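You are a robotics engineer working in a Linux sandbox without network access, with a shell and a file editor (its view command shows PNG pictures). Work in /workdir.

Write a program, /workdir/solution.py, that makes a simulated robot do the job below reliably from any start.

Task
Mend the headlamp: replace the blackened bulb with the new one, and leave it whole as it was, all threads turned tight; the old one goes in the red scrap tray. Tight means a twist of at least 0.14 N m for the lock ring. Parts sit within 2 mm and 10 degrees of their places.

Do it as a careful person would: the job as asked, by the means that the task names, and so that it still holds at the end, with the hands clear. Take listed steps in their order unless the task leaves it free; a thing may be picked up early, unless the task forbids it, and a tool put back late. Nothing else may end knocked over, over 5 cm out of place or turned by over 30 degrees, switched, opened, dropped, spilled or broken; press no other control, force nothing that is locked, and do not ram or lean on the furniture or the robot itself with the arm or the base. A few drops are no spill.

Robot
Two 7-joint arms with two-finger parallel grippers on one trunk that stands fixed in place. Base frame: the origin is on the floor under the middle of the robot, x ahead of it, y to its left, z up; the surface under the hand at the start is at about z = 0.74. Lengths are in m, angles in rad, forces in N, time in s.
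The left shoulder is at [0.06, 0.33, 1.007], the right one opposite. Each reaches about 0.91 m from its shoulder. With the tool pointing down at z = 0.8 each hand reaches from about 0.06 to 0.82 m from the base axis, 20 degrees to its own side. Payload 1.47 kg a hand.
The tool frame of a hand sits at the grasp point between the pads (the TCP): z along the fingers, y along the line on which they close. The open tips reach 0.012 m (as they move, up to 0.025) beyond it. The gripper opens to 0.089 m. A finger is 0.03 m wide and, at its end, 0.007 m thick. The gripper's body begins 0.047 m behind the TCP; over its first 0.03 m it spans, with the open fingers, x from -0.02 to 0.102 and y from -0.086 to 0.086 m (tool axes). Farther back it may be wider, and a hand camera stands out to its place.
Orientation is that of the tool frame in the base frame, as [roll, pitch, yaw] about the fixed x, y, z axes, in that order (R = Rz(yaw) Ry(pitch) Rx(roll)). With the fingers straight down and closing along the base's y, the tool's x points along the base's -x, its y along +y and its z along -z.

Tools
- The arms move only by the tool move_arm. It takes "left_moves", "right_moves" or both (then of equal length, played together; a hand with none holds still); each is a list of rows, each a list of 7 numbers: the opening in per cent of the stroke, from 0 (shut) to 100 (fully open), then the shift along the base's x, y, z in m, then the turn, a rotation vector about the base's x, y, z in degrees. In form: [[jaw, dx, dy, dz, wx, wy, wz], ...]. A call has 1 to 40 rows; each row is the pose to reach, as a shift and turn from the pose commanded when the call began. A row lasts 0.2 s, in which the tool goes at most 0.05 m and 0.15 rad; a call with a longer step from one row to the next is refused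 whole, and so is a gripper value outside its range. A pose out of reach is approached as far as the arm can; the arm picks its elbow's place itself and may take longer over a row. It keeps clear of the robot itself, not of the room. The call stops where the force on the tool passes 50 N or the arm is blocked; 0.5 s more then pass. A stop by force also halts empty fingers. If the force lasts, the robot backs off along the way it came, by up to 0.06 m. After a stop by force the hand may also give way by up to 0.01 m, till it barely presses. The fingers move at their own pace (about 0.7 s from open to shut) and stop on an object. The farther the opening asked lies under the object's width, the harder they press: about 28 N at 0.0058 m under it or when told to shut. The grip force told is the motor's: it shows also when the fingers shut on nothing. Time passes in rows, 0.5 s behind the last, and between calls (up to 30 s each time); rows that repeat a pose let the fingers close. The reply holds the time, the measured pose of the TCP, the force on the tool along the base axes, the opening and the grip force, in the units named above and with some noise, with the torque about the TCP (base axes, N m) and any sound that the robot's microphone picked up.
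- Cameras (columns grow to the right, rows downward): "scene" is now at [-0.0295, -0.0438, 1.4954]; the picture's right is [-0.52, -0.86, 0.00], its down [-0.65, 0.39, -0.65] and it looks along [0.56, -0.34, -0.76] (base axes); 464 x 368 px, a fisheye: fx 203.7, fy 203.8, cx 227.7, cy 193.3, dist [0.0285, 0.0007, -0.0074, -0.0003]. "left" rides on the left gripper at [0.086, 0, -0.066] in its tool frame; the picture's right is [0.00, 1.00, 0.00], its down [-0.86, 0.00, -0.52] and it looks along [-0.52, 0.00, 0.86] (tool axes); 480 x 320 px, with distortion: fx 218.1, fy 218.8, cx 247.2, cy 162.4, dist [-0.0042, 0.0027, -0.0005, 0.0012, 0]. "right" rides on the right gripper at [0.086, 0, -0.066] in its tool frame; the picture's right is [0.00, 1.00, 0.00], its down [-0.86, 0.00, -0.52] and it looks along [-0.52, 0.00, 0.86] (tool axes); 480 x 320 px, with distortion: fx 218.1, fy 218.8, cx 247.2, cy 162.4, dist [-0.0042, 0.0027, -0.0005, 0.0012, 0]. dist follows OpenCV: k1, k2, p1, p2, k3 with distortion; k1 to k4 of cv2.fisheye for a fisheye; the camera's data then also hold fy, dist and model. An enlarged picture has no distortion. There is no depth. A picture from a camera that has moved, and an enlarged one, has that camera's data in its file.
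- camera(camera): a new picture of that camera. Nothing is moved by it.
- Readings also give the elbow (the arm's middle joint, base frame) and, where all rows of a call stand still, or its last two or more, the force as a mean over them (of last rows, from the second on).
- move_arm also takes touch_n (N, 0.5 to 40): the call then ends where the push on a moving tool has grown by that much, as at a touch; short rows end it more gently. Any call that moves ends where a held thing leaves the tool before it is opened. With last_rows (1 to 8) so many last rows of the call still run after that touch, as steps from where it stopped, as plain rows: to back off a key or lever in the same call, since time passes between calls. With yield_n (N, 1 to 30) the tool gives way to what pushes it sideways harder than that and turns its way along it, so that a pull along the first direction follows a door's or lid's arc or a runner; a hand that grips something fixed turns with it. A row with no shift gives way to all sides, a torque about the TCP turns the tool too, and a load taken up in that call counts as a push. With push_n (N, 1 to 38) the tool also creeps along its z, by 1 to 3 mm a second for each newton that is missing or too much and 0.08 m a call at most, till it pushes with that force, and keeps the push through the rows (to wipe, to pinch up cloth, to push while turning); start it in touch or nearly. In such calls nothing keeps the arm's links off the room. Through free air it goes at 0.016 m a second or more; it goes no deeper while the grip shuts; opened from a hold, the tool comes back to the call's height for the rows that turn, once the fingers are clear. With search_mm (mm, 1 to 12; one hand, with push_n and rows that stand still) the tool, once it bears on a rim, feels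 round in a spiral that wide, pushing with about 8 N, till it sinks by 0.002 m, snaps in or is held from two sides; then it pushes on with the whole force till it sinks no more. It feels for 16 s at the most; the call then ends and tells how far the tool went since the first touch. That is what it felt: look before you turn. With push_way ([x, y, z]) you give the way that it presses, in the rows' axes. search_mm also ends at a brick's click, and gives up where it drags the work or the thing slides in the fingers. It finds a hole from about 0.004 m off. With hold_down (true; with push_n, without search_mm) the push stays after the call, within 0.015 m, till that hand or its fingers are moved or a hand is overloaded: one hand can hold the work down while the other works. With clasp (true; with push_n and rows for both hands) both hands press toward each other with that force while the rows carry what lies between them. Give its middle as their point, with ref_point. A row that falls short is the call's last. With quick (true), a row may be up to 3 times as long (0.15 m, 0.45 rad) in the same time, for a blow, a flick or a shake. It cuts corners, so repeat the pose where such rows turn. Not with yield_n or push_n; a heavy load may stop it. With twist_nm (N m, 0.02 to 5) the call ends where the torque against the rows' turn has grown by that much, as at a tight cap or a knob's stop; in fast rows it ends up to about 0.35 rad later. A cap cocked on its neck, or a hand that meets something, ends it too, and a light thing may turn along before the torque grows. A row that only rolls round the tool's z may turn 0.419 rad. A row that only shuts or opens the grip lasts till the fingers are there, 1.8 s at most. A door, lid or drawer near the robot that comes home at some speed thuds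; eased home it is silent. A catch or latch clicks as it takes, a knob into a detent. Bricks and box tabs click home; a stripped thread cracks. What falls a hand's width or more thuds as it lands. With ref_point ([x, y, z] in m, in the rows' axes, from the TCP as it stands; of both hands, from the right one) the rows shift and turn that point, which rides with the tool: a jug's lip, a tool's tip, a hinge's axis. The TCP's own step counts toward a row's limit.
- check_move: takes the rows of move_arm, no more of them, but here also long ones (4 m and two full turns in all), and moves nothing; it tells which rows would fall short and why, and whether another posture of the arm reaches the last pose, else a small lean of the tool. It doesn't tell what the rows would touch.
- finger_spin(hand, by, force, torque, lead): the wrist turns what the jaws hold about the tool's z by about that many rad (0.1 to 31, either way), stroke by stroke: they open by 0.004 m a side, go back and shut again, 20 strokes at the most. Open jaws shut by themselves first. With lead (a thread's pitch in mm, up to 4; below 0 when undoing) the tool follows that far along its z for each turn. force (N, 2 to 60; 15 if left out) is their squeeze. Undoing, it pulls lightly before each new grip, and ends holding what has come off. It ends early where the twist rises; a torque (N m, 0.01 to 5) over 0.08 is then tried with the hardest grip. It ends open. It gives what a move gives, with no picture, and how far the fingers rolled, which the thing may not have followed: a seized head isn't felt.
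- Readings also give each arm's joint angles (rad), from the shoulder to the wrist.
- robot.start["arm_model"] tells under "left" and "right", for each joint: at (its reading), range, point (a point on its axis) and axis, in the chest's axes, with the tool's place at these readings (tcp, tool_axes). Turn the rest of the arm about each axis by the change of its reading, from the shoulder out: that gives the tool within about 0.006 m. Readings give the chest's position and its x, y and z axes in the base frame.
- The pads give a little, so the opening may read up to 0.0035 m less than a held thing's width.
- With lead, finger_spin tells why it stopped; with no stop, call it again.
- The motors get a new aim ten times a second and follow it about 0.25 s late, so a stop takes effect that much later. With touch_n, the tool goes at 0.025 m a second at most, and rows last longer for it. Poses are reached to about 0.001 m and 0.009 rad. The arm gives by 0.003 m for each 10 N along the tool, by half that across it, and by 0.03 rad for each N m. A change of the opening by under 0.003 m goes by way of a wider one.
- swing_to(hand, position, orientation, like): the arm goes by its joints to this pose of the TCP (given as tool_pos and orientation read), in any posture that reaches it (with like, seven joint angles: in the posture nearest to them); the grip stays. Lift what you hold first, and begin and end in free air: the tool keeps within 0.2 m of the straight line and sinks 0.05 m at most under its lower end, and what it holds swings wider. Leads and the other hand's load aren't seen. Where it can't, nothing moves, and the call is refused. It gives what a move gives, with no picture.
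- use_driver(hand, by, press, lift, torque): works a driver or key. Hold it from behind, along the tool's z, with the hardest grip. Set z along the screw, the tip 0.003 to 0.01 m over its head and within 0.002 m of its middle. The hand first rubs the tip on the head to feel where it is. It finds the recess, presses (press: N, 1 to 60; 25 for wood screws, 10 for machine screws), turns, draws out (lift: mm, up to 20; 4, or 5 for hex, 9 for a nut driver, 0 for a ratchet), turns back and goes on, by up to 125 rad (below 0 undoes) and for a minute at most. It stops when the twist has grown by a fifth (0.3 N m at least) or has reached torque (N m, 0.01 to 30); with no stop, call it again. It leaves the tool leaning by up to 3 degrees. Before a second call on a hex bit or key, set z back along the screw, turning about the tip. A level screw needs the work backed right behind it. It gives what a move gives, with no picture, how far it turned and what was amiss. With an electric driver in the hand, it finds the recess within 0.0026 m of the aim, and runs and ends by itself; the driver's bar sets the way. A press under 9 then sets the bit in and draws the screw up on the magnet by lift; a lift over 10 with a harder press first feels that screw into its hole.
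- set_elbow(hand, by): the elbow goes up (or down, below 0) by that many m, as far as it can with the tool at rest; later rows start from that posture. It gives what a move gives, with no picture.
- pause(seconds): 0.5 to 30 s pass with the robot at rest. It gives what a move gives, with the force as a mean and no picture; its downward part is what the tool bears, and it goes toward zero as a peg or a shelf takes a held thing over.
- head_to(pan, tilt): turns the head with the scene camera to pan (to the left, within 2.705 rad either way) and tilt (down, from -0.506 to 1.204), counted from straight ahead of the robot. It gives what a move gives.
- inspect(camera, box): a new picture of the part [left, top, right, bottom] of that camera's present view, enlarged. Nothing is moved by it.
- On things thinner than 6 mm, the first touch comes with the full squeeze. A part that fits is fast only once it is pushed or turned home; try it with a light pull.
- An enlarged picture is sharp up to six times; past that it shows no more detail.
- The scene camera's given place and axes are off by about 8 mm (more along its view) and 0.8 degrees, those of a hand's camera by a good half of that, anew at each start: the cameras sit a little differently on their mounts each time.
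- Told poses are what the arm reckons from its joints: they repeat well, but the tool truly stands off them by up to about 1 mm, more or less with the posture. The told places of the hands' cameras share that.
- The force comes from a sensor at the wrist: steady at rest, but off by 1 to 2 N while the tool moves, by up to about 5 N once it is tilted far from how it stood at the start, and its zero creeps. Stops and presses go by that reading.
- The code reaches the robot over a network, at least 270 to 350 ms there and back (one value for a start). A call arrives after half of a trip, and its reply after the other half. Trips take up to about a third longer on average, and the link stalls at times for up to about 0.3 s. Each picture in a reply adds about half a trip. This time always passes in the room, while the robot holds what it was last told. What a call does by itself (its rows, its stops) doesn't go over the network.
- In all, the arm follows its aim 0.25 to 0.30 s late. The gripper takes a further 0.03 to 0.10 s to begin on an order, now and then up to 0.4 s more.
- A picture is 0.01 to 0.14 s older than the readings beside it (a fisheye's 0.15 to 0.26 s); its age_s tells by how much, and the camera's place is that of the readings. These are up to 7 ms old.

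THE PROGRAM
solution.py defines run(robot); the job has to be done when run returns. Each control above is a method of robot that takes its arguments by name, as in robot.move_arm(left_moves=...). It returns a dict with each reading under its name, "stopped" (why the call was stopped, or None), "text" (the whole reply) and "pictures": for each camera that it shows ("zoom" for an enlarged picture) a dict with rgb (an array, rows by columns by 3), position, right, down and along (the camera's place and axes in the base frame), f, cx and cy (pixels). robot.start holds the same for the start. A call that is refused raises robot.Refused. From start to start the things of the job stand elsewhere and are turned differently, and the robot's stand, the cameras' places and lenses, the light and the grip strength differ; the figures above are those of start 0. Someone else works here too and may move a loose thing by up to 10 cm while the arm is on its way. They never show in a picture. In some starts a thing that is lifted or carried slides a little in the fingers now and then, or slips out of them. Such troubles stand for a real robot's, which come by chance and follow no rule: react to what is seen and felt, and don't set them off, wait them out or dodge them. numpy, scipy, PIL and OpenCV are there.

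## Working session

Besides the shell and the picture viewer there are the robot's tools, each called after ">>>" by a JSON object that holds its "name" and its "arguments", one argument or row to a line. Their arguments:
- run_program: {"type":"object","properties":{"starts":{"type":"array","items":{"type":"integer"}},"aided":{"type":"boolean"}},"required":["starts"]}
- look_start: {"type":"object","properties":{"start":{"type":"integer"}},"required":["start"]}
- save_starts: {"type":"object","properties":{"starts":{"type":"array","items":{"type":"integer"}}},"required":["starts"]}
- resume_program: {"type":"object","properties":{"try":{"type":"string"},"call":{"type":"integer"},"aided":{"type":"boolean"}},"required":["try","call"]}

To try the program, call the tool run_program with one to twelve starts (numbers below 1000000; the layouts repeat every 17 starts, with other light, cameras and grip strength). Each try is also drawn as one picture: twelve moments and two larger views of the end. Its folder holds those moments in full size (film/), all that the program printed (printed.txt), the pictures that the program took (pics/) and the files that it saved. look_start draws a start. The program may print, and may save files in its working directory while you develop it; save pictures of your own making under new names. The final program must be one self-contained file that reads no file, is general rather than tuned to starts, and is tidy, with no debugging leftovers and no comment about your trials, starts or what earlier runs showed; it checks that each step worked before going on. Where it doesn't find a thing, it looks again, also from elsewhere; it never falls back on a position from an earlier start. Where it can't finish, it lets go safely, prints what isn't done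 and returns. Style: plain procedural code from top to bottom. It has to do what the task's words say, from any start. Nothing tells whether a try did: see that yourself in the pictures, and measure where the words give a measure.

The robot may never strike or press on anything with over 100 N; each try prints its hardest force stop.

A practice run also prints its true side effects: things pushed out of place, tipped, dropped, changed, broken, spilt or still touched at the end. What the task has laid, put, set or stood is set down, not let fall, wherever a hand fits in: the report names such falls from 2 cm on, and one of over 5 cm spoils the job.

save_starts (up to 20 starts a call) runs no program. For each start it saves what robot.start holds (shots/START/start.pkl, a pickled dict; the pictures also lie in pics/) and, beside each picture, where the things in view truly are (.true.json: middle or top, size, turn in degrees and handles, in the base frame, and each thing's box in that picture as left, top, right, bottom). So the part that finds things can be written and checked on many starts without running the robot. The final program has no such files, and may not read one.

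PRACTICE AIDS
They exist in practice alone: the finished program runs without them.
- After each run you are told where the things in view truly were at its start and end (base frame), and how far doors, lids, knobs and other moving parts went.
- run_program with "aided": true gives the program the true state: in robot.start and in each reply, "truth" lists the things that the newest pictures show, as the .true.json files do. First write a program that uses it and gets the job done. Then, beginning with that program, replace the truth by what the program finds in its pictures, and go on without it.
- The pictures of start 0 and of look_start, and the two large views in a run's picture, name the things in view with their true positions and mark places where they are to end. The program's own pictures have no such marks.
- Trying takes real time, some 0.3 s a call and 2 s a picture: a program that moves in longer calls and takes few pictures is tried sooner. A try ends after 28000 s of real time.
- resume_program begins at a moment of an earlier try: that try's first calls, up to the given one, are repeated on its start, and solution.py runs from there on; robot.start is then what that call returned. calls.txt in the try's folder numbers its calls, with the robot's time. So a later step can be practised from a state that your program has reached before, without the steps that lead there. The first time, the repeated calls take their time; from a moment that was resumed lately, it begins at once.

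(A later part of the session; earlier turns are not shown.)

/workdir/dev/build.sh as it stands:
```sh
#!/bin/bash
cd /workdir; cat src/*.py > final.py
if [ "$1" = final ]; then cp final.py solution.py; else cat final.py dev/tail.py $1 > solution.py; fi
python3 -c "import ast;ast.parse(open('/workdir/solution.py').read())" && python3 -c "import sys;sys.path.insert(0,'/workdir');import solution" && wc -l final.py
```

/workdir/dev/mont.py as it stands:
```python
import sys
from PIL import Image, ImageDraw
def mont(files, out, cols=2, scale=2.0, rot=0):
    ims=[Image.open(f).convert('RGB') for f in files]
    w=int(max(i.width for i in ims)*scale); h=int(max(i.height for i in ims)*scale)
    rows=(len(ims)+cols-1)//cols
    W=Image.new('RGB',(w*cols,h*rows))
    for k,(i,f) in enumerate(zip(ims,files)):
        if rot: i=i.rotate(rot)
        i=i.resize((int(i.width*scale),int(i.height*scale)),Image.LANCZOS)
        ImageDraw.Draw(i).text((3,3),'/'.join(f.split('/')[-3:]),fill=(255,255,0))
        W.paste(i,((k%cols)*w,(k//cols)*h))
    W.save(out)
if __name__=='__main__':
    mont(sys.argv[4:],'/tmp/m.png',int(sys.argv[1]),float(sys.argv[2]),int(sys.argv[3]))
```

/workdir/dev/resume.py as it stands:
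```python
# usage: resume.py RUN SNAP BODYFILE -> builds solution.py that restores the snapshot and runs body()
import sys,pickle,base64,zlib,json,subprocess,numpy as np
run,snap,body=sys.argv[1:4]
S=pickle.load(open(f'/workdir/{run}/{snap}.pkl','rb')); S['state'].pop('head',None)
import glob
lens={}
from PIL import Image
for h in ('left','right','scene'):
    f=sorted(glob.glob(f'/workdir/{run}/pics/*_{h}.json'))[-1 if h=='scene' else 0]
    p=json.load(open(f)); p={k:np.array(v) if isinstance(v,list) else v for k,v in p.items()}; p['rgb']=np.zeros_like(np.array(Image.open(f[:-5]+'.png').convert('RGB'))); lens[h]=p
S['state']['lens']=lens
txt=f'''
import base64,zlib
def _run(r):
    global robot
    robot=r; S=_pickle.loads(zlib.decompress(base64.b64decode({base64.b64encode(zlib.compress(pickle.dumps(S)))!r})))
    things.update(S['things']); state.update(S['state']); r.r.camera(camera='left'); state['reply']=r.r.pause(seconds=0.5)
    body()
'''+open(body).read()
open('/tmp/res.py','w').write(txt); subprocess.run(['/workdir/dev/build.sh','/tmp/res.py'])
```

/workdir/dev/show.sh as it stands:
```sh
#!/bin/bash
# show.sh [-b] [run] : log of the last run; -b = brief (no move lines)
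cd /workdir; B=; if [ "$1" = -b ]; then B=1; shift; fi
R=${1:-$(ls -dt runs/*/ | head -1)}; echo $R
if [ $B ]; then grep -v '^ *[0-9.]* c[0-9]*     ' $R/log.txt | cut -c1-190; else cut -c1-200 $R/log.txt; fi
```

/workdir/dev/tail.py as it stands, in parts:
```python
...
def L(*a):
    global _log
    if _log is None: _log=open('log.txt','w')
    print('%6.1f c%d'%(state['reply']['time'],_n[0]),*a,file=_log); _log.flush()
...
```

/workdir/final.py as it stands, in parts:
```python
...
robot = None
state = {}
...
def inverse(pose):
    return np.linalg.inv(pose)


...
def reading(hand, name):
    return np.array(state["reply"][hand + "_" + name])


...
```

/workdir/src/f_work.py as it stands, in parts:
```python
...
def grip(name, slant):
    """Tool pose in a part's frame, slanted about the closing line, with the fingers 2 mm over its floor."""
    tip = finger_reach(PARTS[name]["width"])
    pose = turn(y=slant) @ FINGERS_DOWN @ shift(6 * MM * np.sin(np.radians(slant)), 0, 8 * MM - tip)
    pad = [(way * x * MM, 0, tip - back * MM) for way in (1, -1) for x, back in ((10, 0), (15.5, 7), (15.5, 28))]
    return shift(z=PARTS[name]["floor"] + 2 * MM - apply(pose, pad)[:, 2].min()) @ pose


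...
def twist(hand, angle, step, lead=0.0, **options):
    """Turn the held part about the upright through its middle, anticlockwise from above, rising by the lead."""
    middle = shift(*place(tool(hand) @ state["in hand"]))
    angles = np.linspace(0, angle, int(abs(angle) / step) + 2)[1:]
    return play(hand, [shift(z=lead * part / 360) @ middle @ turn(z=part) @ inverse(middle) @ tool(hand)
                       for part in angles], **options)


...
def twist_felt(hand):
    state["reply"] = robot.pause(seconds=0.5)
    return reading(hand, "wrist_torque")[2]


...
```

```bash
cd /workdir && dev/show.sh runs/021_start9 | sed -n '/plan new bulb/,/work_on boot/p' | cut -c1-175
```

```text
 412.9 c167 > plan new bulb
 412.9 c167   plan left tool [804.7 285.1 776.3] tilt 15.9@-167 yaw -177.8 slant 95 goal [490.1 -99.4 754.8] tilt 79.0@-80 yaw -140.0 0.2s
 412.9 c167 > grasp left new bulb
 419.7 c168     r 25  [ 400.4 -499.8 1030.4] tilt 0.3@66 yaw -71.8 q3 -31 q7 -124 roll 45 st 407 w 88.8 F [-0.1 -0.7  0.1] Mz -0.010   
 421.1 c169     r 0 {'hand': 'right', 'by': 0.2} [ 400.6 -499.5 1030. ] tilt 0.3@66 yaw -71.8 q3 -16 q7 -129 roll 45 st 407 w 88.8 F [-0.2 -0.8 -0.1] Mz -0.010   
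 422.9 c170     l 3  [ 396.7  497.9 1029.9] tilt 0.1@33 yaw 71.6 q3 -7 q7 -133 roll 45 st 404 w 33.5 F [-0.1  0.   0.2] Mz 0.010   
 428.0 c171     l 21  [777.7 283.7 834.8] tilt 15.8@-167 yaw -178.0 q3 -3 q7 10 roll 186 st 583 w 33.5 F [-0.3  0.5 -0.1] Mz -0.020   
 429.5 c172     l 3  [794.1 283.  814.6] tilt 15.8@-167 yaw -178.0 q3 -3 q7 9 roll 186 st 598 w 33.5 F [-0.4  0.5  0.1] Mz -0.020   
 430.8 c173     l 2  [794.  283.1 814.4] tilt 15.8@-167 yaw -178.0 q3 -3 q7 9 roll 186 st 598 w 33.5 F [-0.6  0.4 -0.1] Mz -0.020   
 430.8 c174 LOCATE bulb 1 1 [790.8 285.7 755.8] tilt 79.3@2 yaw -54.7 sup 0.58 moved [ 0.4  0.2 -0. ] [ 0.2 -0.1  0.2] 0.2s
 433.1 c175     l 3  [794.8 283.1 814.7] tilt 15.8@-167 yaw -177.5 q3 -3 q7 10 roll 186 st 599 w 33.5 F [-0.5  0.7 -0.3] Mz -0.030   
 436.0 c176     l 7 {'touch_n': 8} [805.  284.8 776.6] tilt 16.3@-166 yaw -177.6 q3 -4 q7 10 roll 186 st 607 w 33.5 F [-0.4  0.6 -0.2] Mz -0.020   
 437.4 c177     l 3  [805.2 285.7 776.6] tilt 15.8@-167 yaw -177.5 q3 -3 q7 10 roll 186 st 609 w 33.5 F [-0.7  0.3 -0.2] Mz -0.020   
 438.9 c178     l 2  [805.2 285.7 776.7] tilt 15.8@-167 yaw -177.5 q3 -3 q7 10 roll 186 st 609 w 18.0 F [-0.6  0.6  0. ] Mz -0.020   
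 438.9 c178 > lift left 15
 441.7 c179     l 9 {'touch_n': 15} [804.8 285.8 788.2] tilt 15.8@-167 yaw -177.5 q3 -3 q7 10 roll 186 st 609 w 18.0 F [-0.5  0.4 -0.3] Mz -0.010   
 443.8 c180     l 6  [805.1 285.3 834.9] tilt 15.8@-167 yaw -177.5 q3 -3 q7 9 roll 186 st 611 w 18.0 F [-0.6  0.6 -0.6] Mz -0.020   
 446.4 c181     l 6  [741.8 289.4 914. ] tilt 15.8@-167 yaw -177.5 q3 -3 q7 9 roll 186 st 560 w 18.0 F [-0.3  0.6 -0.3] Mz -0.010   
 450.8 c182     l 18  [448.5 -68.1 913.6] tilt 16.1@100 yaw 100.1 q3 27 q7 -41 roll 146 st 446 w 18.0 F [0.9 0.1 0.3] Mz -0.030   
 452.0 c183     l 0 {'hand': 'left', 'by': 0.2} [448.5 -67.9 913.4] tilt 16.1@100 yaw 100.2 q3 27 q7 -41 roll 146 st 445 w 18.0 F [0.8 0.1 0.5] Mz -0.030   
 454.1 c184     l 6  [ 493.2 -113.2  833.7] tilt 15.7@100 yaw 100.0 q3 22 q7 -36 roll 146 st 494 w 18.0 F [0.2 0.1 0.8] Mz 0.000   
 454.1 c184 > measure_in_hand left
 454.1 c185 LOCATE bulb 1 1 [490.5 -98.5 811.8] tilt 78.8@-79 yaw -139.4 sup 0.55 moved [ 0.1  0.7 -0.9] [-0.3  0.2  0.9] 0.2s
 454.1 c185   in hand [ 20.3   0.1 -17. ] tilt 94.5@-179 yaw 120.8
 454.1 c185 > lower left
 456.4 c186     l 3  [ 491.9 -114.3  830.8] tilt 15.3@100 yaw 99.2 q3 22 q7 -36 roll 145 st 495 w 17.6 F [0.9 0.  0.5] Mz -0.020   
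 459.2 c187     l 9 {'touch_n': 5} [ 492.4 -114.6  791.7] tilt 15.2@100 yaw 99.2 q3 21 q7 -36 roll 145 st 494 w 17.6 F [ 0.4 -0.2  0.5] Mz -0.010   
 460.7 c188     l 3  [ 492.9 -114.1  791.8] tilt 15.8@100 yaw 99.3 q3 21 q7 -37 roll 145 st 492 w 17.6 F [ 0.5 -0.1  0.7] Mz -0.010   
 465.1 c189     l 23 {'touch_n': 3} [ 493.1 -114.1  776.7] tilt 15.7@100 yaw 99.3 q3 20 q7 -36 roll 145 st 492 w 17.6 F [ 0.3 -0.3  1.4] Mz 0.000 stopped in row 17 (left hand)
 465.1 c189   over 0.0
 465.1 c189 > release left
 466.6 c190     l 2  [ 493.1 -114.   776.7] tilt 15.7@100 yaw 99.3 q3 20 q7 -36 roll 145 st 492 w 34.4 F [ 0.4 -0.3  1.2] Mz 0.000   
 468.7 c191     l 6  [ 491.4 -102.8  815.3] tilt 15.8@100 yaw 99.3 q3 22 q7 -38 roll 144 st 484 w 34.4 F [0.8 0.  0.7] Mz -0.020   
 468.7 c191 > find new bulb
 468.7 c191 > examine new bulb False
 474.6 c192     l 24  [ 399.7  499.6 1029.8] tilt 0.4@-73 yaw 71.7 q3 -9 q7 -132 roll 45 st 406 w 34.4 F [0.  0.1 0.1] Mz 0.010   
 479.0 c193     r 17  [ 474.3 -112.8  867.4] tilt 0.2@95 yaw -23.9 q3 8 q7 -127 roll 52 st 407 w 88.8 F [ 0.  -0.8 -0.3] Mz -0.020   
 483.7 c195     r 16  [ 502.4 -101.5  868.6] tilt 0.2@151 yaw -119.4 q3 1 q7 -33 roll 147 st 435 w 88.8 F [-0.1 -1.  -0.3] Mz -0.020   
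 488.4 c197     r 16  [ 513.3 -128.7  867.5] tilt 0.1@-176 yaw 145.8 q3 -8 q7 57 roll 238 st 433 w 88.8 F [-0.4 -0.7 -0.1] Mz -0.010   
 488.4 c198 LOCATE body 1 3 [ 488.9 -115.7  730.1] tilt 2.1@84 yaw -0.0 sup 0.12  0.3s
 488.4 c198 LOCATE bulb 60 3 [ 489.1 -115.6  730.3] tilt 2.4@79 yaw 99.0 sup 0.12  5.9s
 488.4 c198 LOCATE body 232 3 [488.  -99.9 752.3] tilt 79.9@-81 yaw 2.7 sup 0.34  10.6s
 488.4 c198 LOCATE bulb 60 3 [489.8 -99.7 754. ] tilt 79.5@-81 yaw -137.3 sup 0.50  8.0s
 488.4 c198 > plan new bulb
 488.4 c198   plan right tool [ 493.3 -124.1  767.7] tilt 34.6@-85 yaw -78.9 slant 45 goal [660.1  49.6 853.8] tilt 0.0@0 yaw -109.0 1.8s
 488.4 c198 > grasp right new bulb
 519.2 c199     r 27  [ 495.  -147.2  800.9] tilt 34.7@-85 yaw -79.0 q3 14 q7 -131 roll 102 st 374 w 88.8 F [ 0.1 -0.5 -0.3] Mz -0.010   
 521.0 c200     r 2  [ 495.1 -147.2  801. ] tilt 34.7@-85 yaw -79.0 q3 14 q7 -131 roll 102 st 374 w 33.5 F [ 0.2 -0.5 -0.3] Mz 0.000   
 521.0 c201 LOCATE bulb 1 1 [489.9 -99.4 754. ] tilt 79.5@-80 yaw -137.4 sup 0.51 moved [0.2 0.3 0. ] [0.  0.1 0. ] 0.2s
 523.1 c202     r 3  [ 495.5 -146.   800.7] tilt 34.7@-84 yaw -79.1 q3 14 q7 -130 roll 102 st 377 w 33.5 F [ 0.1 -0.6 -0.3] Mz -0.010   
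 525.9 c203     r 7 {'touch_n': 8} [ 494.6 -124.9  769.9] tilt 34.7@-85 yaw -78.9 q3 13 q7 -133 roll 104 st 378 w 34.0 F [-0.1 -0.4  0.2] Mz -0.010 stopped in row 7 (right han
 525.9 c203 !! grasp the fingers met something on their way to the new bulb
 525.9 c203 > recover right
 527.4 c204     r 2  [ 494.6 -125.1  769.9] tilt 34.7@-85 yaw -78.9 q3 13 q7 -133 roll 104 st 378 w 49.6 F [ 0.2 -0.6 -0.5] Mz 0.000   
 529.3 c205     r 5  [ 496.  -142.8  794.6] tilt 34.7@-85 yaw -78.9 q3 12 q7 -131 roll 102 st 376 w 49.6 F [ 0.3 -0.3 -0.4] Mz 0.000   
 529.3 c205 > find new bulb
 529.3 c205 > examine new bulb False
 533.3 c206     r 15  [ 474.1 -113.6  866.6] tilt 0.2@-176 yaw -24.2 q3 12 q7 -127 roll 52 st 405 w 49.6 F [ 0.1 -0.8 -0.3] Mz -0.020   
 538.1 c208     r 16  [ 501.8 -100.4  867. ] tilt 0.2@-141 yaw -119.0 q3 5 q7 -33 roll 146 st 434 w 49.6 F [ 0.  -0.9 -0.1] Mz -0.020   
 542.8 c210     r 16  [ 510.9 -129.3  866.3] tilt 0.1@-176 yaw 145.7 q3 -5 q7 57 roll 238 st 430 w 49.6 F [-0.2 -0.8 -0.2] Mz -0.010   
 542.8 c211 LOCATE body 1 3 [ 489.2 -115.4  731. ] tilt 1.1@121 yaw 0.0 sup 0.11  0.4s
 542.8 c211 LOCATE bulb 60 3 [ 489.3 -115.5  729.4] tilt 1.9@105 yaw 100.1 sup 0.12  9.0s
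 542.8 c211 LOCATE body 232 3 [ 488.1 -100.   750.2] tilt 81.6@-81 yaw 3.0 sup 0.30  11.0s
 542.8 c211 LOCATE bulb 60 3 [490.  -99.6 754.1] tilt 79.4@-81 yaw -137.2 sup 0.50  6.0s
 542.8 c211 > plan new bulb
 542.8 c211   plan right tool [ 493.5 -124.   767.9] tilt 34.5@-85 yaw -78.9 slant 45 goal [660.1  49.6 853.8] tilt 0.0@0 yaw -109.0 1.3s
 542.8 c211 > grasp right new bulb
 574.0 c212     r 27  [ 495.8 -146.7  800.8] tilt 34.2@-85 yaw -79.0 q3 14 q7 -130 roll 102 st 374 w 49.6 F [ 0.2 -0.5 -0.1] Mz 0.010   
 575.5 c213     r 2  [ 495.9 -146.8  800.9] tilt 34.1@-85 yaw -79.0 q3 14 q7 -130 roll 102 st 374 w 33.5 F [ 0.1 -0.6 -0.2] Mz 0.000   
 575.5 c214 LOCATE bulb 1 1 [489.9 -99.3 754.1] tilt 79.5@-80 yaw -137.4 sup 0.49 moved [-0.1  0.3  0. ] [-0.   0.4  0.1] 0.2s
 577.8 c215     r 3  [ 495.5 -146.3  800.9] tilt 34.7@-84 yaw -78.7 q3 14 q7 -130 roll 102 st 377 w 33.5 F [ 0.3 -0.5 -0.1] Mz 0.010   
 580.6 c216     r 8 {'touch_n': 8} [ 494.1 -124.8  769.9] tilt 34.8@-84 yaw -78.7 q3 16 q7 -132 roll 104 st 379 w 33.5 F [ 0.3 -0.3  0.5] Mz -0.010 stopped in row 7 (right han
 580.6 c216 !! grasp the fingers met something on their way to the new bulb
 580.6 c216 > recover right
 582.1 c217     r 2  [ 494.1 -125.1  769.9] tilt 34.8@-84 yaw -78.7 q3 16 q7 -132 roll 104 st 379 w 49.6 F [ 0.3 -0.6 -0.1] Mz 0.010   
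 584.2 c218     r 6  [ 495.6 -142.8  794. ] tilt 34.8@-84 yaw -78.7 q3 15 q7 -131 roll 102 st 377 w 49.6 F [ 0.2 -0.3  0.1] Mz 0.010   
 584.2 c218 > find new bulb
 584.2 c218 > examine new bulb False
 588.4 c219     r 15  [ 474.1 -112.9  867.3] tilt 0.2@167 yaw -24.1 q3 15 q7 -126 roll 52 st 405 w 49.6 F [ 0.1 -0.8  0.1] Mz -0.010   
 593.1 c221     r 16  [ 501.  -100.3  866.1] tilt 0.1@-131 yaw -119.2 q3 8 q7 -32 roll 147 st 434 w 49.6 F [-0.1 -0.9  0.4] Mz -0.020   
 597.7 c223     r 16  [ 511.1 -130.2  867.2] tilt 0.2@-124 yaw 146.0 q3 -3 q7 57 roll 238 st 430 w 49.6 F [-0.1 -0.7  0.3] Mz -0.010   
 597.7 c224 LOCATE body 1 3 [ 492.5 -116.3  729.2] tilt 3.8@114 yaw -0.0 sup 0.04  0.2s
 597.7 c224 LOCATE bulb 60 3 [ 489.6 -115.7  728.5] tilt 4.4@105 yaw 107.4 sup 0.09  6.0s
 597.7 c224 LOCATE body 232 3 [488.2 -99.8 751.6] tilt 79.8@-81 yaw 2.9 sup 0.37  11.0s
 597.7 c224 LOCATE bulb 60 3 [489.8 -99.4 754. ] tilt 79.6@-81 yaw -137.4 sup 0.49  6.5s
 597.7 c224 > plan new bulb
 597.7 c224   plan right tool [ 493.3 -123.9  767.7] tilt 34.7@-85 yaw -79.1 slant 45 goal [660.1  49.6 853.8] tilt 0.0@0 yaw -109.0 1.3s
 597.7 c224 > grasp right new bulb
 629.1 c225     r 27  [ 495.2 -146.   800.3] tilt 34.9@-85 yaw -79.2 q3 17 q7 -130 roll 102 st 373 w 49.6 F [ 0.  -0.4  0.1] Mz -0.010   
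 630.6 c226     r 2  [ 495.3 -146.   800.3] tilt 34.9@-85 yaw -79.2 q3 17 q7 -130 roll 102 st 374 w 33.5 F [ 0.2 -0.5 -0.1] Mz 0.000   
 630.6 c227 LOCATE bulb 1 1 [489.7 -99.4 754. ] tilt 79.6@-81 yaw -137.4 sup 0.49 moved [-0.1 -0.   0. ] [-0.   0.1  0. ] 0.2s
 632.9 c228     r 3  [ 495.5 -147.   800.9] tilt 34.5@-84 yaw -78.9 q3 16 q7 -129 roll 102 st 376 w 33.5 F [ 0.2 -0.6  0. ] Mz 0.010   
 635.8 c229     r 8 {'touch_n': 8} [ 494.7 -124.6  769.7] tilt 34.5@-84 yaw -79.4 q3 18 q7 -131 roll 105 st 379 w 34.0 F [-0.5 -2.6  4.9] Mz 0.030   
 637.3 c230     r 3  [ 494.6 -124.6  769.8] tilt 34.6@-85 yaw -79.1 q3 19 q7 -132 roll 104 st 377 w 34.0 F [-0.8 -4.1  9.4] Mz 0.060   
 638.8 c231     r 2  [ 492.5 -123.8  769.7] tilt 34.9@-85 yaw -78.9 q3 19 q7 -132 roll 104 st 376 w 18.0 F [-2.8 -3.9 10.1] Mz 0.050   
 638.8 c231 > lift right 15
 641.5 c232     r 9 {'touch_n': 15} [ 492.3 -123.1  777.4] tilt 34.8@-85 yaw -79.0 q3 19 q7 -131 roll 105 st 374 w 18.0 F [ 0.2 -0.3  0. ] Mz 0.000   
 643.7 c233     r 6  [ 492.1 -124.   828.1] tilt 34.9@-84 yaw -78.6 q3 18 q7 -125 roll 104 st 376 w 18.0 F [ 0.  -0.3 -0.4] Mz -0.010   
 646.6 c234     r 8  [ 405.6 -164.7  947.7] tilt 34.9@-84 yaw -78.6 q3 14 q7 -119 roll 104 st 317 w 18.0 F [ 0.3 -0.4 -0.3] Mz 0.010   
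 651.1 c235     r 18  [628.1  41.1 948.5] tilt 44.5@131 yaw -49.0 q3 23 q7 -69 roll 82 st 612 w 18.0 F [ 0.1 -0.8  0.2] Mz 0.040   
 652.9 c236     r 4  [652.4  58.1 938.8] tilt 44.8@131 yaw -48.8 q3 20 q7 -76 roll 82 st 639 w 18.0 F [-0.2 -0.9  0. ] Mz 0.070   
 652.9 c236 > measure_in_hand right
 652.9 c237 LOCATE bulb 1 1 [659.2  50.5 908.9] tilt 0.3@-132 yaw -109.2 sup 0.45 moved [-1.   0.3 -3. ] [ 0.2 -0.2 -0.2] 0.2s
 652.9 c237   in hand [-13.9   0.  -28.4] tilt 44.8@-0 yaw -60.6
 652.9 c238 LOCATE socket 1 1 [660.5  49.4 853.9] tilt 0.0@-52 yaw -179.7 sup 0.77 moved [ 0.4 -0.1 -0.5] [ 0.   0.  -0.7] 0.1s
 652.9 c238 > lower right 5
 655.7 c239     r 3  [653.2  56.8 937.1] tilt 45.2@131 yaw -48.6 q3 20 q7 -76 roll 82 st 639 w 18.0 F [-0.1 -0.8  0.2] Mz 0.070   
 658.5 c240     r 9 {'touch_n': 7} [654.1  57.4 898.2] tilt 44.5@130 yaw -49.2 q3 20 q7 -73 roll 82 st 637 w 18.0 F [-0.1 -1.   0.3] Mz 0.060   
 660.0 c241     r 3  [653.9  56.6 898.4] tilt 45.2@131 yaw -49.1 q3 19 q7 -72 roll 82 st 636 w 18.0 F [-0.1 -0.8  0.1] Mz 0.060   
 664.5 c242     r 23 {'touch_n': 5} [654.2  57.4 886.8] tilt 44.6@130 yaw -49.2 q3 19 q7 -72 roll 82 st 635 w 18.0 F [-0.1 -0.9  1.1] Mz 0.060 stopped in row 18 (right hand): 
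 664.5 c242   over 3.4
 664.5 c242 > release right
 666.0 c243     r 2  [654.2  57.4 886.8] tilt 44.6@130 yaw -49.2 q3 19 q7 -72 roll 82 st 635 w 33.5 F [-0.2 -1.   0.5] Mz 0.080   
 668.4 c244     r 7  [636.1  78.5 915.3] tilt 44.6@130 yaw -49.2 q3 19 q7 -74 roll 85 st 643 w 33.5 F [-0.1 -0.8  0.5] Mz 0.050   
 668.4 c244 > find new bulb
 668.4 c244 > examine new bulb False
 670.1 c245     r 3  [622.3  68.9 935.5] tilt 44.6@130 yaw -49.2 q3 20 q7 -71 roll 85 st 630 w 33.5 F [ 0.1 -0.8  0.5] Mz 0.040   
 675.6 c246     r 23  [ 396.5 -497.7 1029.9] tilt 0.4@73 yaw -71.5 q3 -13 q7 -130 roll 45 st 403 w 33.5 F [ 0.2 -0.6  0.2] Mz -0.020   
 677.0 c247     r 3  [ 400.5 -499.7 1029.8] tilt 0.3@-39 yaw -71.5 q3 -14 q7 -131 roll 45 st 408 w 33.5 F [-0.1 -0.6  0.3] Mz -0.010   
 682.0 c248     l 20  [646.4  33.9 991.1] tilt 0.2@-36 yaw 24.9 q3 16 q7 -124 roll 52 st 626 w 34.4 F [-0.2  0.  -0.1] Mz 0.010   
 687.0 c250     l 17  [672.   38.8 991.5] tilt 3.1@156 yaw 120.3 q3 1 q7 -34 roll 146 st 631 w 34.4 F [-0.4  0.1  0.1] Mz 0.030   
 689.1 c252     l 3  [ 657.5   45.2 1010.6] tilt 3.1@156 yaw 120.3 q3 1 q7 -34 roll 146 st 623 w 34.4 F [-0.3  0.2  0. ] Mz 0.020   
 693.1 c253     l 16  [ 657.9   74.6 1011. ] tilt 0.5@37 yaw -145.2 q3 -13 q7 54 roll 238 st 628 w 34.4 F [ 0.  -0.3  0.1] Mz 0.020   
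 694.6 c254     l 3  [672.5  67.  990.6] tilt 0.3@-112 yaw -145.2 q3 -13 q7 55 roll 238 st 634 w 34.4 F [-0.1  0.4  0.1] Mz 0.020   
 694.6 c255 LOCATE body 1 3 [660.6  49.8 857.9] tilt 0.3@-136 yaw 0.0 sup 0.52  0.3s
 694.6 c255 LOCATE bulb 60 3 [660.5  49.8 857.8] tilt 0.0@-52 yaw -109.7 sup 0.52  6.9s
 694.6 c255 > plan new bulb
 694.6 c255   plan left tool [660.5  49.8 884.8] tilt 0.0@-52 yaw 140.3 slant 0 goal [660.1  49.6 853.8] tilt 0.0@0 yaw -179.0 3.2s
 694.6 c255 > grasp left new bulb
 709.1 c256     l 13  [660.6  49.8 925.2] tilt 0.0@-129 yaw 140.5 q3 0 q7 -14 roll 166 st 610 w 34.4 F [-0.2 -0.2  0.1] Mz 0.020   
 710.4 c257     l 2  [660.6  49.8 925.3] tilt 0.0@-129 yaw 140.5 q3 0 q7 -14 roll 166 st 610 w 34.4 F [-0.3  0.1  0.1] Mz 0.020   
 710.4 c258 LOCATE bulb 1 1 [660.3  49.8 857.8] tilt 0.2@-94 yaw -109.5 sup 0.60 moved [-0.1  0.  -0. ] [ 0.2 -0.   0.2] 0.2s
 712.7 c259     l 3  [660.7  50.  924.4] tilt 0.0@-129 yaw 140.5 q3 0 q7 -14 roll 166 st 609 w 34.4 F [-0.1  0.   0.2] Mz 0.020   
 715.6 c260     l 7 {'touch_n': 8} [659.8  49.9 884.7] tilt 0.0@-129 yaw 140.5 q3 0 q7 -14 roll 166 st 599 w 34.4 F [-0.3  0.2  0.3] Mz 0.020   
 717.1 c261     l 3  [660.9  49.5 885.1] tilt 0.6@-83 yaw 140.5 q3 0 q7 -14 roll 166 st 602 w 34.4 F [-0.1  0.1  0.2] Mz 0.020   
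 718.8 c262     l 2  [660.8  49.5 884.9] tilt 0.6@-83 yaw 140.5 q3 0 q7 -14 roll 166 st 602 w 18.0 F [-0.3  0.2  0.2] Mz 0.020   
 718.8 c262 > lift left 15
 721.4 c263     l 9 {'touch_n': 15} [660.4  49.7 896.9] tilt 0.6@-83 yaw 140.5 q3 0 q7 -14 roll 166 st 604 w 18.0 F [ 0.1  0.  -0.2] Mz 0.010   
 723.6 c264     l 6  [661.   49.9 942.8] tilt 0.6@-83 yaw 140.5 q3 0 q7 -14 roll 166 st 616 w 18.0 F [-0.2  0.  -0.1] Mz 0.020   
 727.2 c265     l 13  [660.   48.6 939. ] tilt 0.4@-163 yaw 71.2 q3 12 q7 -80 roll 96 st 612 w 18.0 F [-0.2 -0.3 -0.1] Mz 0.020   
 727.2 c265 > measure_in_hand left
 727.2 c266 LOCATE bulb 1 1 [660.1  48.7 911.8] tilt 0.1@39 yaw -178.7 sup 0.46 moved [ 0.1 -0.3 -0.1] [0.1 0.1 0.1] 0.2s
 727.2 c266   in hand [  0.    0.1 -27.2] tilt 0.5@-51 yaw 110.1
 727.2 c267 LOCATE socket 1 1 [660.3  50.  854.1] tilt 0.0@-98 yaw -179.9 sup 0.62 moved [ 0.2  0.5 -0.3] [ 0.  -0.  -0.9] 0.1s
 727.2 c267 > lower left 5
 730.1 c268     l 3  [660.   49.5 934.8] tilt 0.4@-164 yaw 70.0 q3 10 q7 -81 roll 95 st 610 w 18.0 F [-0.4  0.  -0.1] Mz 0.020   
 732.9 c269     l 9 {'touch_n': 7} [660.1  49.8 896. ] tilt 0.3@-161 yaw 69.5 q3 10 q7 -82 roll 95 st 601 w 18.0 F [-0.2 -0.2  0. ] Mz 0.020   
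 734.4 c270     l 3  [660.1  49.7 896.1] tilt 0.3@-160 yaw 70.0 q3 10 q7 -81 roll 95 st 601 w 18.0 F [-0.1 -0.1 -0.1] Mz 0.020   
 738.5 c271     l 23 {'touch_n': 5} [660.8  50.  884.8] tilt 0.4@-158 yaw 70.1 q3 10 q7 -81 roll 95 st 599 w 18.0 F [-0.2  0.1  0.9] Mz 0.030 stopped in row 16 (left hand): th
 738.5 c271   over 4.1
 739.6 c272     l 1  [660.8  50.  884.8] tilt 0.4@-158 yaw 70.1 q3 10 q7 -81 roll 95 st 599 w 18.0 F [-0.3  0.3  0.4] Mz 0.030   
 739.6 c272 > press left 8
 755.3 c273     l 5 {'push_n': 8, 'push_way': [0, 0, -1], 'search_mm': 2} [659.1  49.8 881. ] tilt 1.4@-179 yaw 69.4 q3 11 q7 -81 roll 94 st 592 w 18.0 F [ 0.7 -0.8  0.1] Mz 0
 755.3 c273   text time: 755.3
 755.3 c273 > release left
 756.8 c274     l 2  [659.1  49.8 881.1] tilt 1.4@-179 yaw 69.4 q3 11 q7 -81 roll 94 st 592 w 33.5 F [-0.3  0.1  0.1] Mz 0.010   
 759.2 c275     l 7  [657.4  49.8 921.2] tilt 1.4@-179 yaw 69.4 q3 11 q7 -81 roll 95 st 600 w 33.5 F [-0.1 -0.1  0.1] Mz 0.010   
 759.2 c275 > find new bulb
 759.2 c275 > examine new bulb False
 762.0 c276     l 9  [645.   34.  987.8] tilt 0.2@-163 yaw 25.0 q3 19 q7 -122 roll 52 st 622 w 33.5 F [-0.1  0.2  0.1] Mz 0.010   
 766.7 c278     l 16  [671.3  39.3 988.8] tilt 3.1@153 yaw 119.9 q3 4 q7 -34 roll 145 st 629 w 33.5 F [-0.4 -0.1  0.3] Mz 0.020   
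 768.9 c280     l 3  [ 657.    45.5 1007.4] tilt 3.1@153 yaw 119.9 q3 5 q7 -33 roll 145 st 622 w 33.5 F [ 0.1 -0.1  0.1] Mz 0.030   
 773.2 c281     l 17  [ 657.1   74.7 1008.1] tilt 0.2@125 yaw -145.1 q3 -10 q7 55 roll 238 st 624 w 33.5 F [-0.1 -0.1  0.2] Mz 0.020   
 774.7 c282     l 3  [670.9  68.2 988.2] tilt 0.3@-55 yaw -145.2 q3 -10 q7 55 roll 238 st 633 w 33.5 F [-0.2 -0.1  0.1] Mz 0.020   
 774.7 c283 LOCATE body 1 3 [659.9  49.5 855.3] tilt 0.6@17 yaw 0.0 sup 0.55  0.3s
 774.7 c283 LOCATE bulb 60 3 [659.5  49.6 853.9] tilt 0.2@2 yaw 178.9 sup 0.58  7.8s
 774.7 c283 > work_on ring
 774.7 c283 > plan ring
 774.7 c283   plan left tool [540.6 209.4 763.7] tilt 0.2@150 yaw 139.9 slant 0 goal [660.1  49.6 857.6] tilt 0.0@0 yaw 1.0 0.5s
 774.7 c283 > grasp left ring
 787.5 c284     l 13  [540.2 208.9 802.7] tilt 0.1@-130 yaw 140.2 q3 -1 q7 -26 roll 154 st 421 w 33.5 F [-0.3  0.2  0.1] Mz 0.020   
 789.3 c285     l 2  [540.4 208.8 802.8] tilt 0.1@-130 yaw 140.2 q3 -1 q7 -26 roll 154 st 421 w 71.6 F [-0.1  0.   0.3] Mz 0.020   
 789.3 c286 LOCATE ring 1 1 [540.6 209.5 755.1] tilt 0.1@-172 yaw 19.9 sup 0.72 moved [-0.1  0.1 -0. ] [0.1 0.  0. ] 0.1s
 791.5 c287     l 3  [540.2 209.7 803.9] tilt 0.1@-130 yaw 139.7 q3 -1 q7 -26 roll 154 st 421 w 71.6 F [-0.2  0.   0.1] Mz 0.020   
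 794.6 c288     l 8 {'touch_n': 8} [540.3 209.7 763.7] tilt 0.1@-130 yaw 139.7 q3 -2 q7 -27 roll 154 st 419 w 71.6 F [-0.2  0.1  0.3] Mz 0.020   
 796.2 c289     l 3  [540.6 209.5 764. ] tilt 0.4@92 yaw 140.2 q3 -2 q7 -28 roll 154 st 419 w 71.6 F [-0.3 -0.1  0.2] Mz 0.020   
 797.9 c290     l 2  [540.8 209.5 763.9] tilt 0.6@118 yaw 140.2 q3 -2 q7 -28 roll 154 st 418 w 54.5 F [-0.4  0.1  0.5] Mz 0.020   
 797.9 c290 > lift left 15
 800.6 c291     l 9 {'touch_n': 15} [540.7 209.3 776.3] tilt 0.6@118 yaw 140.2 q3 -2 q7 -27 roll 154 st 418 w 54.5 F [-0.3  0.1 -0.1] Mz 0.020   
 802.7 c292     l 6  [540.4 209.9 821.8] tilt 0.6@118 yaw 140.2 q3 -2 q7 -27 roll 154 st 422 w 54.5 F [-0.5  0.  -0.3] Mz 0.020   
 805.6 c293     l 7  [463.2 228.7 921.8] tilt 0.6@118 yaw 140.2 q3 -2 q7 -26 roll 154 st 375 w 54.5 F [0.  0.1 0.2] Mz 0.020   
 811.5 c294     l 25  [641.5  58.2 924.6] tilt 0.2@-44 yaw -65.2 q3 -9 q7 137 roll 320 st 590 w 54.5 F [-0.4  0.2 -0.4] Mz 0.020   
 813.0 c295     l 3  [660.2  49.6 924.1] tilt 0.7@-121 yaw -64.8 q3 -9 q7 138 roll 320 st 609 w 54.5 F [-0.2  0.3  0.1] Mz 0.020   
 813.0 c295 > measure_in_hand left
 813.0 c296 LOCATE ring 1 1 [660.1  50.  916. ] tilt 0.4@-130 yaw 175.0 sup 0.71 moved [-0.4  0.5  0.7] [0.2 0.  0. ] 0.1s
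 813.0 c296   in hand [-0.4 -0.  -8.1] tilt 0.3@136 yaw -120.3
 815.0 c297     l 0 {'seconds': 0.5} [660.1  49.6 924.2] tilt 0.7@-121 yaw -64.8 q3 -9 q7 138 roll 320 st 609 w 54.5 F [0.1 0.2 0. ] Mz 0.030   
 815.0 c297 > lower left 4
 816.5 c298     l 3  [660.4  49.7 919.7] tilt 0.7@-82 yaw -65.3 q3 -9 q7 137 roll 320 st 610 w 54.5 F [ 0.  -0.1 -0.1] Mz 0.020   
 819.4 c299     l 9 {'touch_n': 6} [660.3  48.8 880.2] tilt 0.2@-57 yaw -65.3 q3 -8 q7 137 roll 320 st 600 w 54.5 F [-0.4  0.  -0.1] Mz 0.030   
 820.9 c300     l 3  [660.4  49.2 881.2] tilt 0.4@-172 yaw -64.8 q3 -9 q7 137 roll 320 st 598 w 54.5 F [-0.5 -0.1  0.1] Mz 0.020   
 824.5 c301     l 23 {'touch_n': 4} [660.1  49.2 868.9] tilt 0.4@-155 yaw -64.8 q3 -9 q7 137 roll 320 st 595 w 54.5 F [ 0.1 -0.2  0. ] Mz 0.030 stopped in row 14 (left hand): 
 824.5 c301   over 3.2
 824.5 c301 > tighten left 0.03
 833.4 c302     l 40 {'push_n': 4, 'twist_nm': 0.08} [660.3  50.1 867.6] tilt 0.3@10 yaw 99.8 q3 25 q7 -46 roll 125 st 597 w 54.5 F [-1.7  0.8  3.3] Mz 0.050   
 834.5 c303     l 1 {'push_n': 4, 'twist_nm': 0.08} [660.4  50.1 867.5] tilt 0.3@5 yaw 95.1 q3 26 q7 -50 roll 120 st 597 w 54.5 F [-3.   1.2  4.7] Mz 0.050   
 839.9 c304     l 22 {'push_n': 4, 'twist_nm': 0.08} [660.2  50.  866.7] tilt 0.4@-86 yaw -12.6 q3 42 q7 -151 roll 12 st 597 w 54.5 F [-1.2  0.4  3.6] Mz 0.020   
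 839.9 c304 > wind_back left -1
 841.7 c305     l 2  [660.2  50.  866.7] tilt 0.3@-83 yaw -12.6 q3 42 q7 -151 roll 12 st 597 w 66.8 F [0.  0.  0.2] Mz 0.020   
 850.5 c306     l 39  [660.3  49.7 864.1] tilt 0.2@-153 yaw -63.1 q3 -14 q7 137 roll 322 st 595 w 66.8 F [-0.1 -0.3 -0.1] Mz 0.030   
 852.0 c307     l 3  [660.4  49.4 867.5] tilt 0.2@-153 yaw -63.3 q3 -14 q7 137 roll 322 st 596 w 66.8 F [-0.4  0.1  0.3] Mz 0.030   
 853.7 c308     l 2  [660.   49.1 867.6] tilt 0.1@-153 yaw -63.3 q3 -14 q7 137 roll 322 st 596 w 54.8 F [ 0.  -0.4  0.3] Mz 0.030   
 862.5 c309     l 40 {'push_n': 4, 'twist_nm': 0.08} [660.2  50.1 866.3] tilt 0.1@118 yaw 101.6 q3 21 q7 -45 roll 127 st 595 w 54.8 F [-1.9  0.9  4.3] Mz 0.060   
 863.6 c310     l 1 {'push_n': 4, 'twist_nm': 0.08} [660.2  50.1 866.2] tilt 0.1@80 yaw 96.9 q3 21 q7 -50 roll 122 st 596 w 54.8 F [-1.   1.   2.7] Mz 0.060   
 865.4 c311     l 22 {'push_n': 4, 'twist_nm': 0.08} [660.3  50.1 866.1] tilt 0.1@93 yaw 81.9 q3 24 q7 -64 roll 107 st 596 w 54.8 F [0.2 0.3 0.7] Mz -0.110 stopped in row 5 (l
 867.1 c312     l 4  [660.3  50.1 866.1] tilt 0.1@96 yaw 79.8 q3 24 q7 -66 roll 105 st 596 w 54.8 F [-0.1 -0.1  0.4] Mz 0.180   
 868.5 c313     l 0 {'seconds': 0.5} [660.3  50.1 866.1] tilt 0.1@96 yaw 79.8 q3 24 q7 -66 roll 105 st 596 w 54.8 F [-0.1 -0.1  0.3] Mz 0.170   
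 870.1 c314     l 4  [660.3  50.1 866.1] tilt 0.1@93 yaw 76.6 q3 25 q7 -69 roll 102 st 596 w 54.8 F [-0.1  0.3  0.2] Mz 0.210   
 871.5 c315     l 0 {'seconds': 0.5} [660.3  50.1 866.1] tilt 0.1@93 yaw 76.6 q3 25 q7 -69 roll 102 st 596 w 54.8 F [-0.2  0.   0. ] Mz 0.180   
 873.3 c316     l 4  [660.4  50.1 866.1] tilt 0.1@15 yaw 73.3 q3 25 q7 -72 roll 98 st 596 w 54.8 F [-0.4  0.   0.3] Mz 0.050   
 874.6 c317     l 0 {'seconds': 0.5} [660.3  50.1 866.1] tilt 0.1@15 yaw 73.3 q3 25 q7 -72 roll 98 st 596 w 54.8 F [-0.2  0.   0.2] Mz 0.040   
 877.4 c318     l 18 {'push_n': 4, 'twist_nm': 0.08} [660.6  50.3 865.2] tilt 0.0@-53 yaw 36.7 q3 31 q7 -106 roll 62 st 596 w 54.8 F [-0.7  0.8  1.2] Mz -0.010 stopped in row 
 879.0 c319     l 4  [660.7  50.3 865.2] tilt 0.1@46 yaw 34.1 q3 32 q7 -109 roll 59 st 596 w 54.8 F [ 0.6 -0.7  0.3] Mz 0.050   
 880.5 c320     l 0 {'seconds': 0.5} [660.7  50.3 865.2] tilt 0.1@46 yaw 34.1 q3 32 q7 -109 roll 59 st 596 w 54.8 F [ 0.1 -0.4  0.4] Mz 0.030   
 882.2 c321     l 4  [661.1  50.6 865.2] tilt 0.1@15 yaw 31.9 q3 32 q7 -111 roll 57 st 597 w 54.8 F [ 0.3 -0.7  0. ] Mz 0.500   
 883.6 c322     l 0 {'seconds': 0.5} [661.1  50.5 865.2] tilt 0.1@15 yaw 31.8 q3 32 q7 -111 roll 57 st 597 w 54.8 F [ 0.1 -0.4  0. ] Mz 0.500   
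 883.6 c322 > release left
 885.1 c323     l 2  [660.7  50.1 865. ] tilt 0.1@-8 yaw 30.8 q3 32 q7 -112 roll 56 st 597 w 70.8 F [-0.2  0.1  0.1] Mz 0.020   
 887.4 c324     l 7  [660.7  50.2 905.3] tilt 0.1@-8 yaw 30.8 q3 33 q7 -113 roll 56 st 605 w 70.8 F [-0.3  0.   0. ] Mz 0.030   
 887.4 c324 > find ring
 887.4 c324 > examine ring False
 888.8 c325     l 0 {'hand': 'left', 'by': 0.2} [660.7  50.2 905.6] tilt 0.1@-8 yaw 30.8 q3 24 q7 -116 roll 56 st 605 w 70.8 F [-0.2  0.2  0.1] Mz 0.020   
 890.8 c326     l 5  [645.8  34.8 964.2] tilt 0.1@14 yaw 25.5 q3 25 q7 -120 roll 52 st 615 w 70.8 F [-0.3 -0.4  0.1] Mz 0.030   
 895.7 c328     l 16  [671.9  40.1 964.7] tilt 2.7@159 yaw 119.8 q3 10 q7 -32 roll 145 st 623 w 70.8 F [-0.2  0.2  0. ] Mz 0.020   
 897.7 c330     l 3  [657.6  47.1 984.3] tilt 2.7@159 yaw 119.8 q3 10 q7 -32 roll 145 st 615 w 70.8 F [-0.3  0.   0.3] Mz 0.030   
 901.9 c331     l 16  [657.8  74.4 984. ] tilt 0.2@-134 yaw -144.9 q3 -6 q7 57 roll 238 st 616 w 70.8 F [-0.3  0.1  0.1] Mz 0.030   
 903.4 c332     l 3  [672.8  68.9 964.6] tilt 0.2@-134 yaw -144.9 q3 -6 q7 57 roll 238 st 624 w 70.8 F [-0.1  0.2  0.2] Mz 0.030   
 903.4 c333 LOCATE ring 1 3 [659.8  49.7 857.9] tilt 0.5@-77 yaw -0.0 sup 0.68  0.2s
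 903.4 c333 > work_on boot
```

View /workdir/runs/021_start9/film.png

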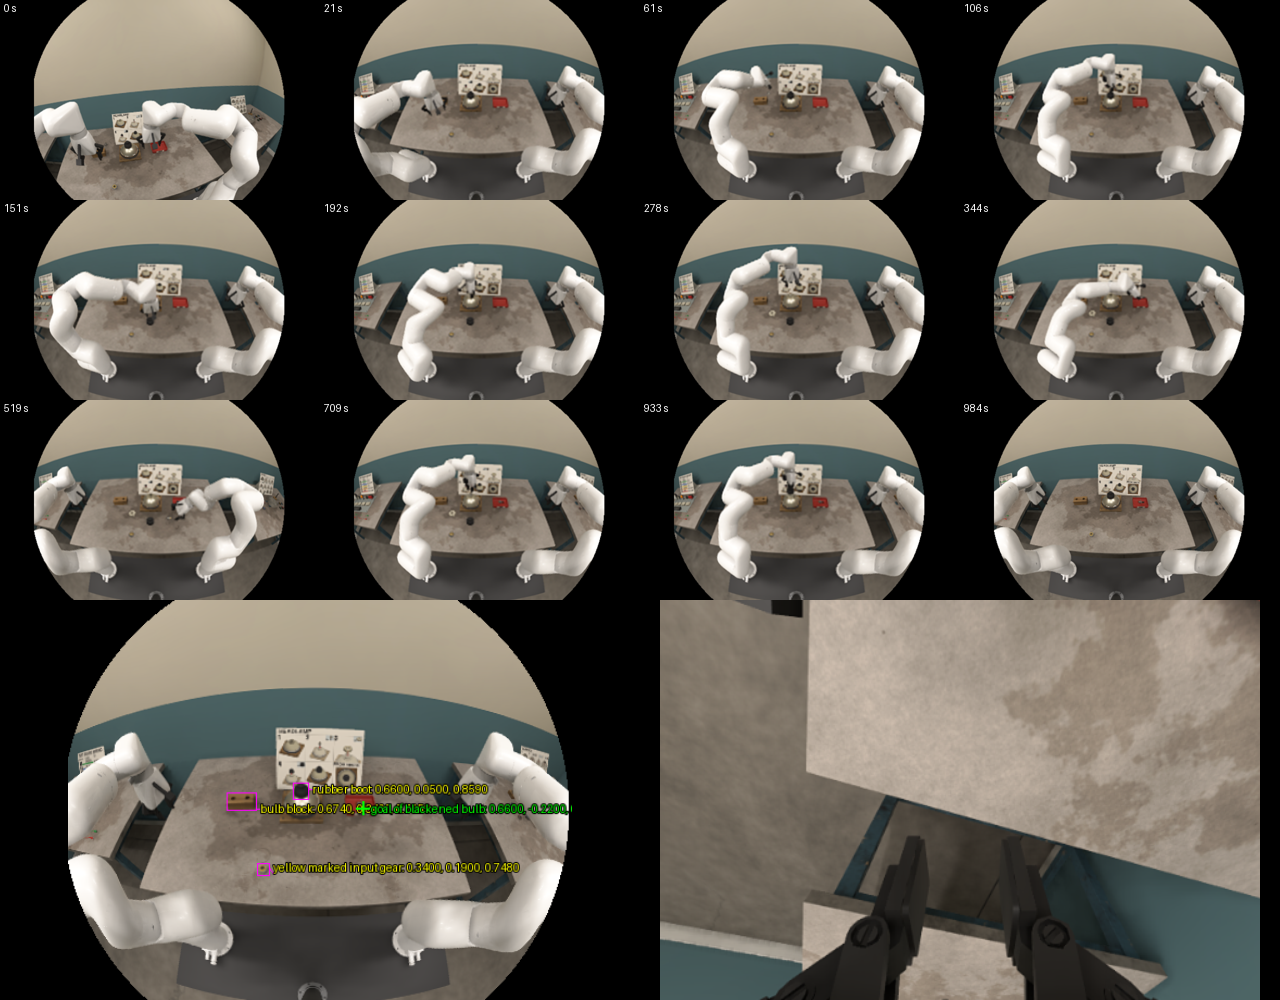

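```bash
cd /workdir && grep -n "heard" runs/021_start*/log.txt | cut -c1-30,150-260; sed -n '/c311 /,/c323 /p' runs/021_start9/log.txt | cut -c100-330; sed -n '309,324p' runs/021_start9/calls.txt | cut -c1-250; ls runs/021_start9/pics | tail -30
```

```text
runs/021_start14/log.txt:47: 1 -0.1  0. ] Mz -0.010  heard: pop 
runs/021_start14/log.txt:313: 9 -0.6  0.8] Mz 0.000 stopped in row 20 (right hand): the force on the tool changed by as much as was asked; th
runs/021_start3/log.txt:44:  9  0.  -0.6] Mz 0.000  heard: pop 
runs/021_start9/log.txt:48: 11 -0.1 -0.3] Mz 0.000  heard: pop 
runs/021_start9/log.txt:446: 93  0.1 -0.7] Mz 0.030 stopped in row 18 (left hand): the force on the tool changed by as much as was asked; the
 q7 -64 roll 107 st 596 w 54.8 F [0.2 0.3 0.7] Mz -0.110 stopped in row 5 (left hand): the torque grew by the amount asked; the commanded pose is now the measured one  
 [-0.1 -0.1  0.4] Mz 0.180   
 st 596 w 54.8 F [-0.1 -0.1  0.3] Mz 0.170   
 [-0.1  0.3  0.2] Mz 0.210   
 st 596 w 54.8 F [-0.2  0.   0. ] Mz 0.180   
[-0.4  0.   0.3] Mz 0.050   
st 596 w 54.8 F [-0.2  0.   0.2] Mz 0.040   
1 q7 -106 roll 62 st 596 w 54.8 F [-0.7  0.8  1.2] Mz -0.010 stopped in row 10 (left hand): the torque grew by the amount asked; the commanded pose is now the measured one  
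 [ 0.6 -0.7  0.3] Mz 0.050   
 st 596 w 54.8 F [ 0.1 -0.4  0.4] Mz 0.030   
 [ 0.3 -0.7  0. ] Mz 0.500   
 st 597 w 54.8 F [ 0.1 -0.4  0. ] Mz 0.500   

 [-0.2  0.1  0.1] Mz 0.020   
309 862.5 s move_arm
310 863.6 s move_arm
311 865.4 s move_arm
312 867.1 s move_arm
313 868.5 s pause
314 870.1 s move_arm
315 871.5 s pause
316 873.3 s move_arm
317 874.6 s pause
318 877.4 s move_arm
319 879.0 s move_arm
320 880.5 s pause
321 882.2 s move_arm
322 883.6 s pause
323 885.1 s move_arm
324 887.4 s move_arm
309_zoom.json
309_zoom.png
310_zoom.json
310_zoom.png
321_zoom.json
321_zoom.png
323_zoom.json
323_zoom.png
327_zoom.json
327_zoom.png
330_zoom.json
330_zoom.png
341_zoom.json
341_zoom.png
374_zoom.json
374_zoom.png
376_zoom.json
376_zoom.png
380_zoom.json
380_zoom.png
383_zoom.json
383_zoom.png
393_zoom.json
393_zoom.png
409_zoom.json
409_zoom.png
413_zoom.json
413_zoom.png
415_zoom.json
415_zoom.png
```

```bash
cd /workdir && grep -h "heard" runs/021_start*/log.txt | sed 's/.*heard/heard/'; sed -n '/c311 /,/c323 /p' runs/021_start9/log.txt | grep -c heard; python3 dev/mont.py 2 1 0 runs/021_start9/fit_333_ring.jpg; ls runs/021_start9/*ring.jpg; cat runs/021_start9/printed.txt; grep -n "c3[12][0-9] " runs/021_start9/log.txt | grep -o "Mz.*"
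```

```text
heard: pop 
heard: snap 
heard: pop 
heard: pop 
heard: snap 
0
runs/021_start9/fit_084_ring.jpg
runs/021_start9/fit_107_ring.jpg
runs/021_start9/fit_119_ring.jpg
runs/021_start9/fit_286_ring.jpg
runs/021_start9/fit_296_ring.jpg
runs/021_start9/fit_333_ring.jpg
Setback: the fingers met something on their way to the new bulb
Setback: the fingers met something on their way to the new bulb
The lamp is mended; the lock ring was turned to 0.47 N m.
Mz 0.060   
Mz -0.110 stopped in row 5 (left hand): the torque grew by the amount asked; the commanded pose is now the measured one  
Mz 0.180   
Mz 0.170   
Mz 0.210   
Mz 0.180   
Mz 0.050   
Mz 0.040   
Mz -0.010 stopped in row 10 (left hand): the torque grew by the amount asked; the commanded pose is now the measured one  
Mz 0.050   
Mz 0.030   
Mz 0.500   
Mz 0.500   
Mz 0.020   
Mz 0.030   
Mz 0.020   
Mz 0.030   
Mz 0.020   
```

```bash
cd /workdir && cat > /tmp/body.py <<'EOF'
def body():
    hand=state['hand']; state['in hand']=inverse(grip('ring',0))
    def truth():
        x=robot.r.camera(camera=hand)
        return [(t['name'][:9],t['centre'][2],t['yaw']) for t in x['truth'] if 'centre' in t and ('ring' in t['name'] or 'new' in t['name'])] if isinstance(x['truth'],list) else x['truth']
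    L(truth())
    for k in range(22):
        twist(hand,-3,1); twist_felt(hand); L(state['reply']['text'][-200:].replace('\n',' | ') if k==0 else '', truth(), reading(hand,'grasp_force'))
        if abs(reading(hand,'wrist_torque')[2])>1.0: break
EOF
python3 dev/resume.py runs/021_start9 snap_301 /tmp/body.py
```

```text
1255 final.py
```

>>> {"name": "resume_program", "arguments": {
  "try": "021_start9",
  "call": 311,
  "aided": true
}}

```text
start 9: the program ran to its end; ended at 947 s after 69 calls; force stops 0; side effects: hl ring is still touched; picture: runs/022_start9/film.png
truly, at the start (base frame, m): new bulb middle [0.78, 0.283, 0.751], turned 76.0 degrees; rubber boot middle [0.66, 0.05, 0.859], turned -90.0 degrees; scrap top [0.66, -0.22, 0.744], turned -90.0 degrees; red scrap tray middle [0.66, -0.22, 0.755], turned -90.0 degrees; yellow marked input gear middle [0.34, 0.19, 0.748], turned -102.0 degrees
truly, at the end (base frame, m): new bulb middle [0.657, 0.05, 0.842], turned -91.0 degrees; lock ring middle [0.66, 0.05, 0.849], turned -175.0 degrees; rubber boot middle [0.46, 0.05, 0.766], turned -90.0 degrees; scrap top [0.66, -0.22, 0.744], turned -90.0 degrees; leaflet middle [0.87, -0.031, 0.873], turned -92.0 degrees; red scrap tray middle [0.66, -0.22, 0.755], turned -90.0 degrees; bulb block middle [0.674, 0.34, 0.765], turned -86.0 degrees; yellow marked input gear middle [0.34, 0.19, 0.748], turned -102.0 degrees
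```

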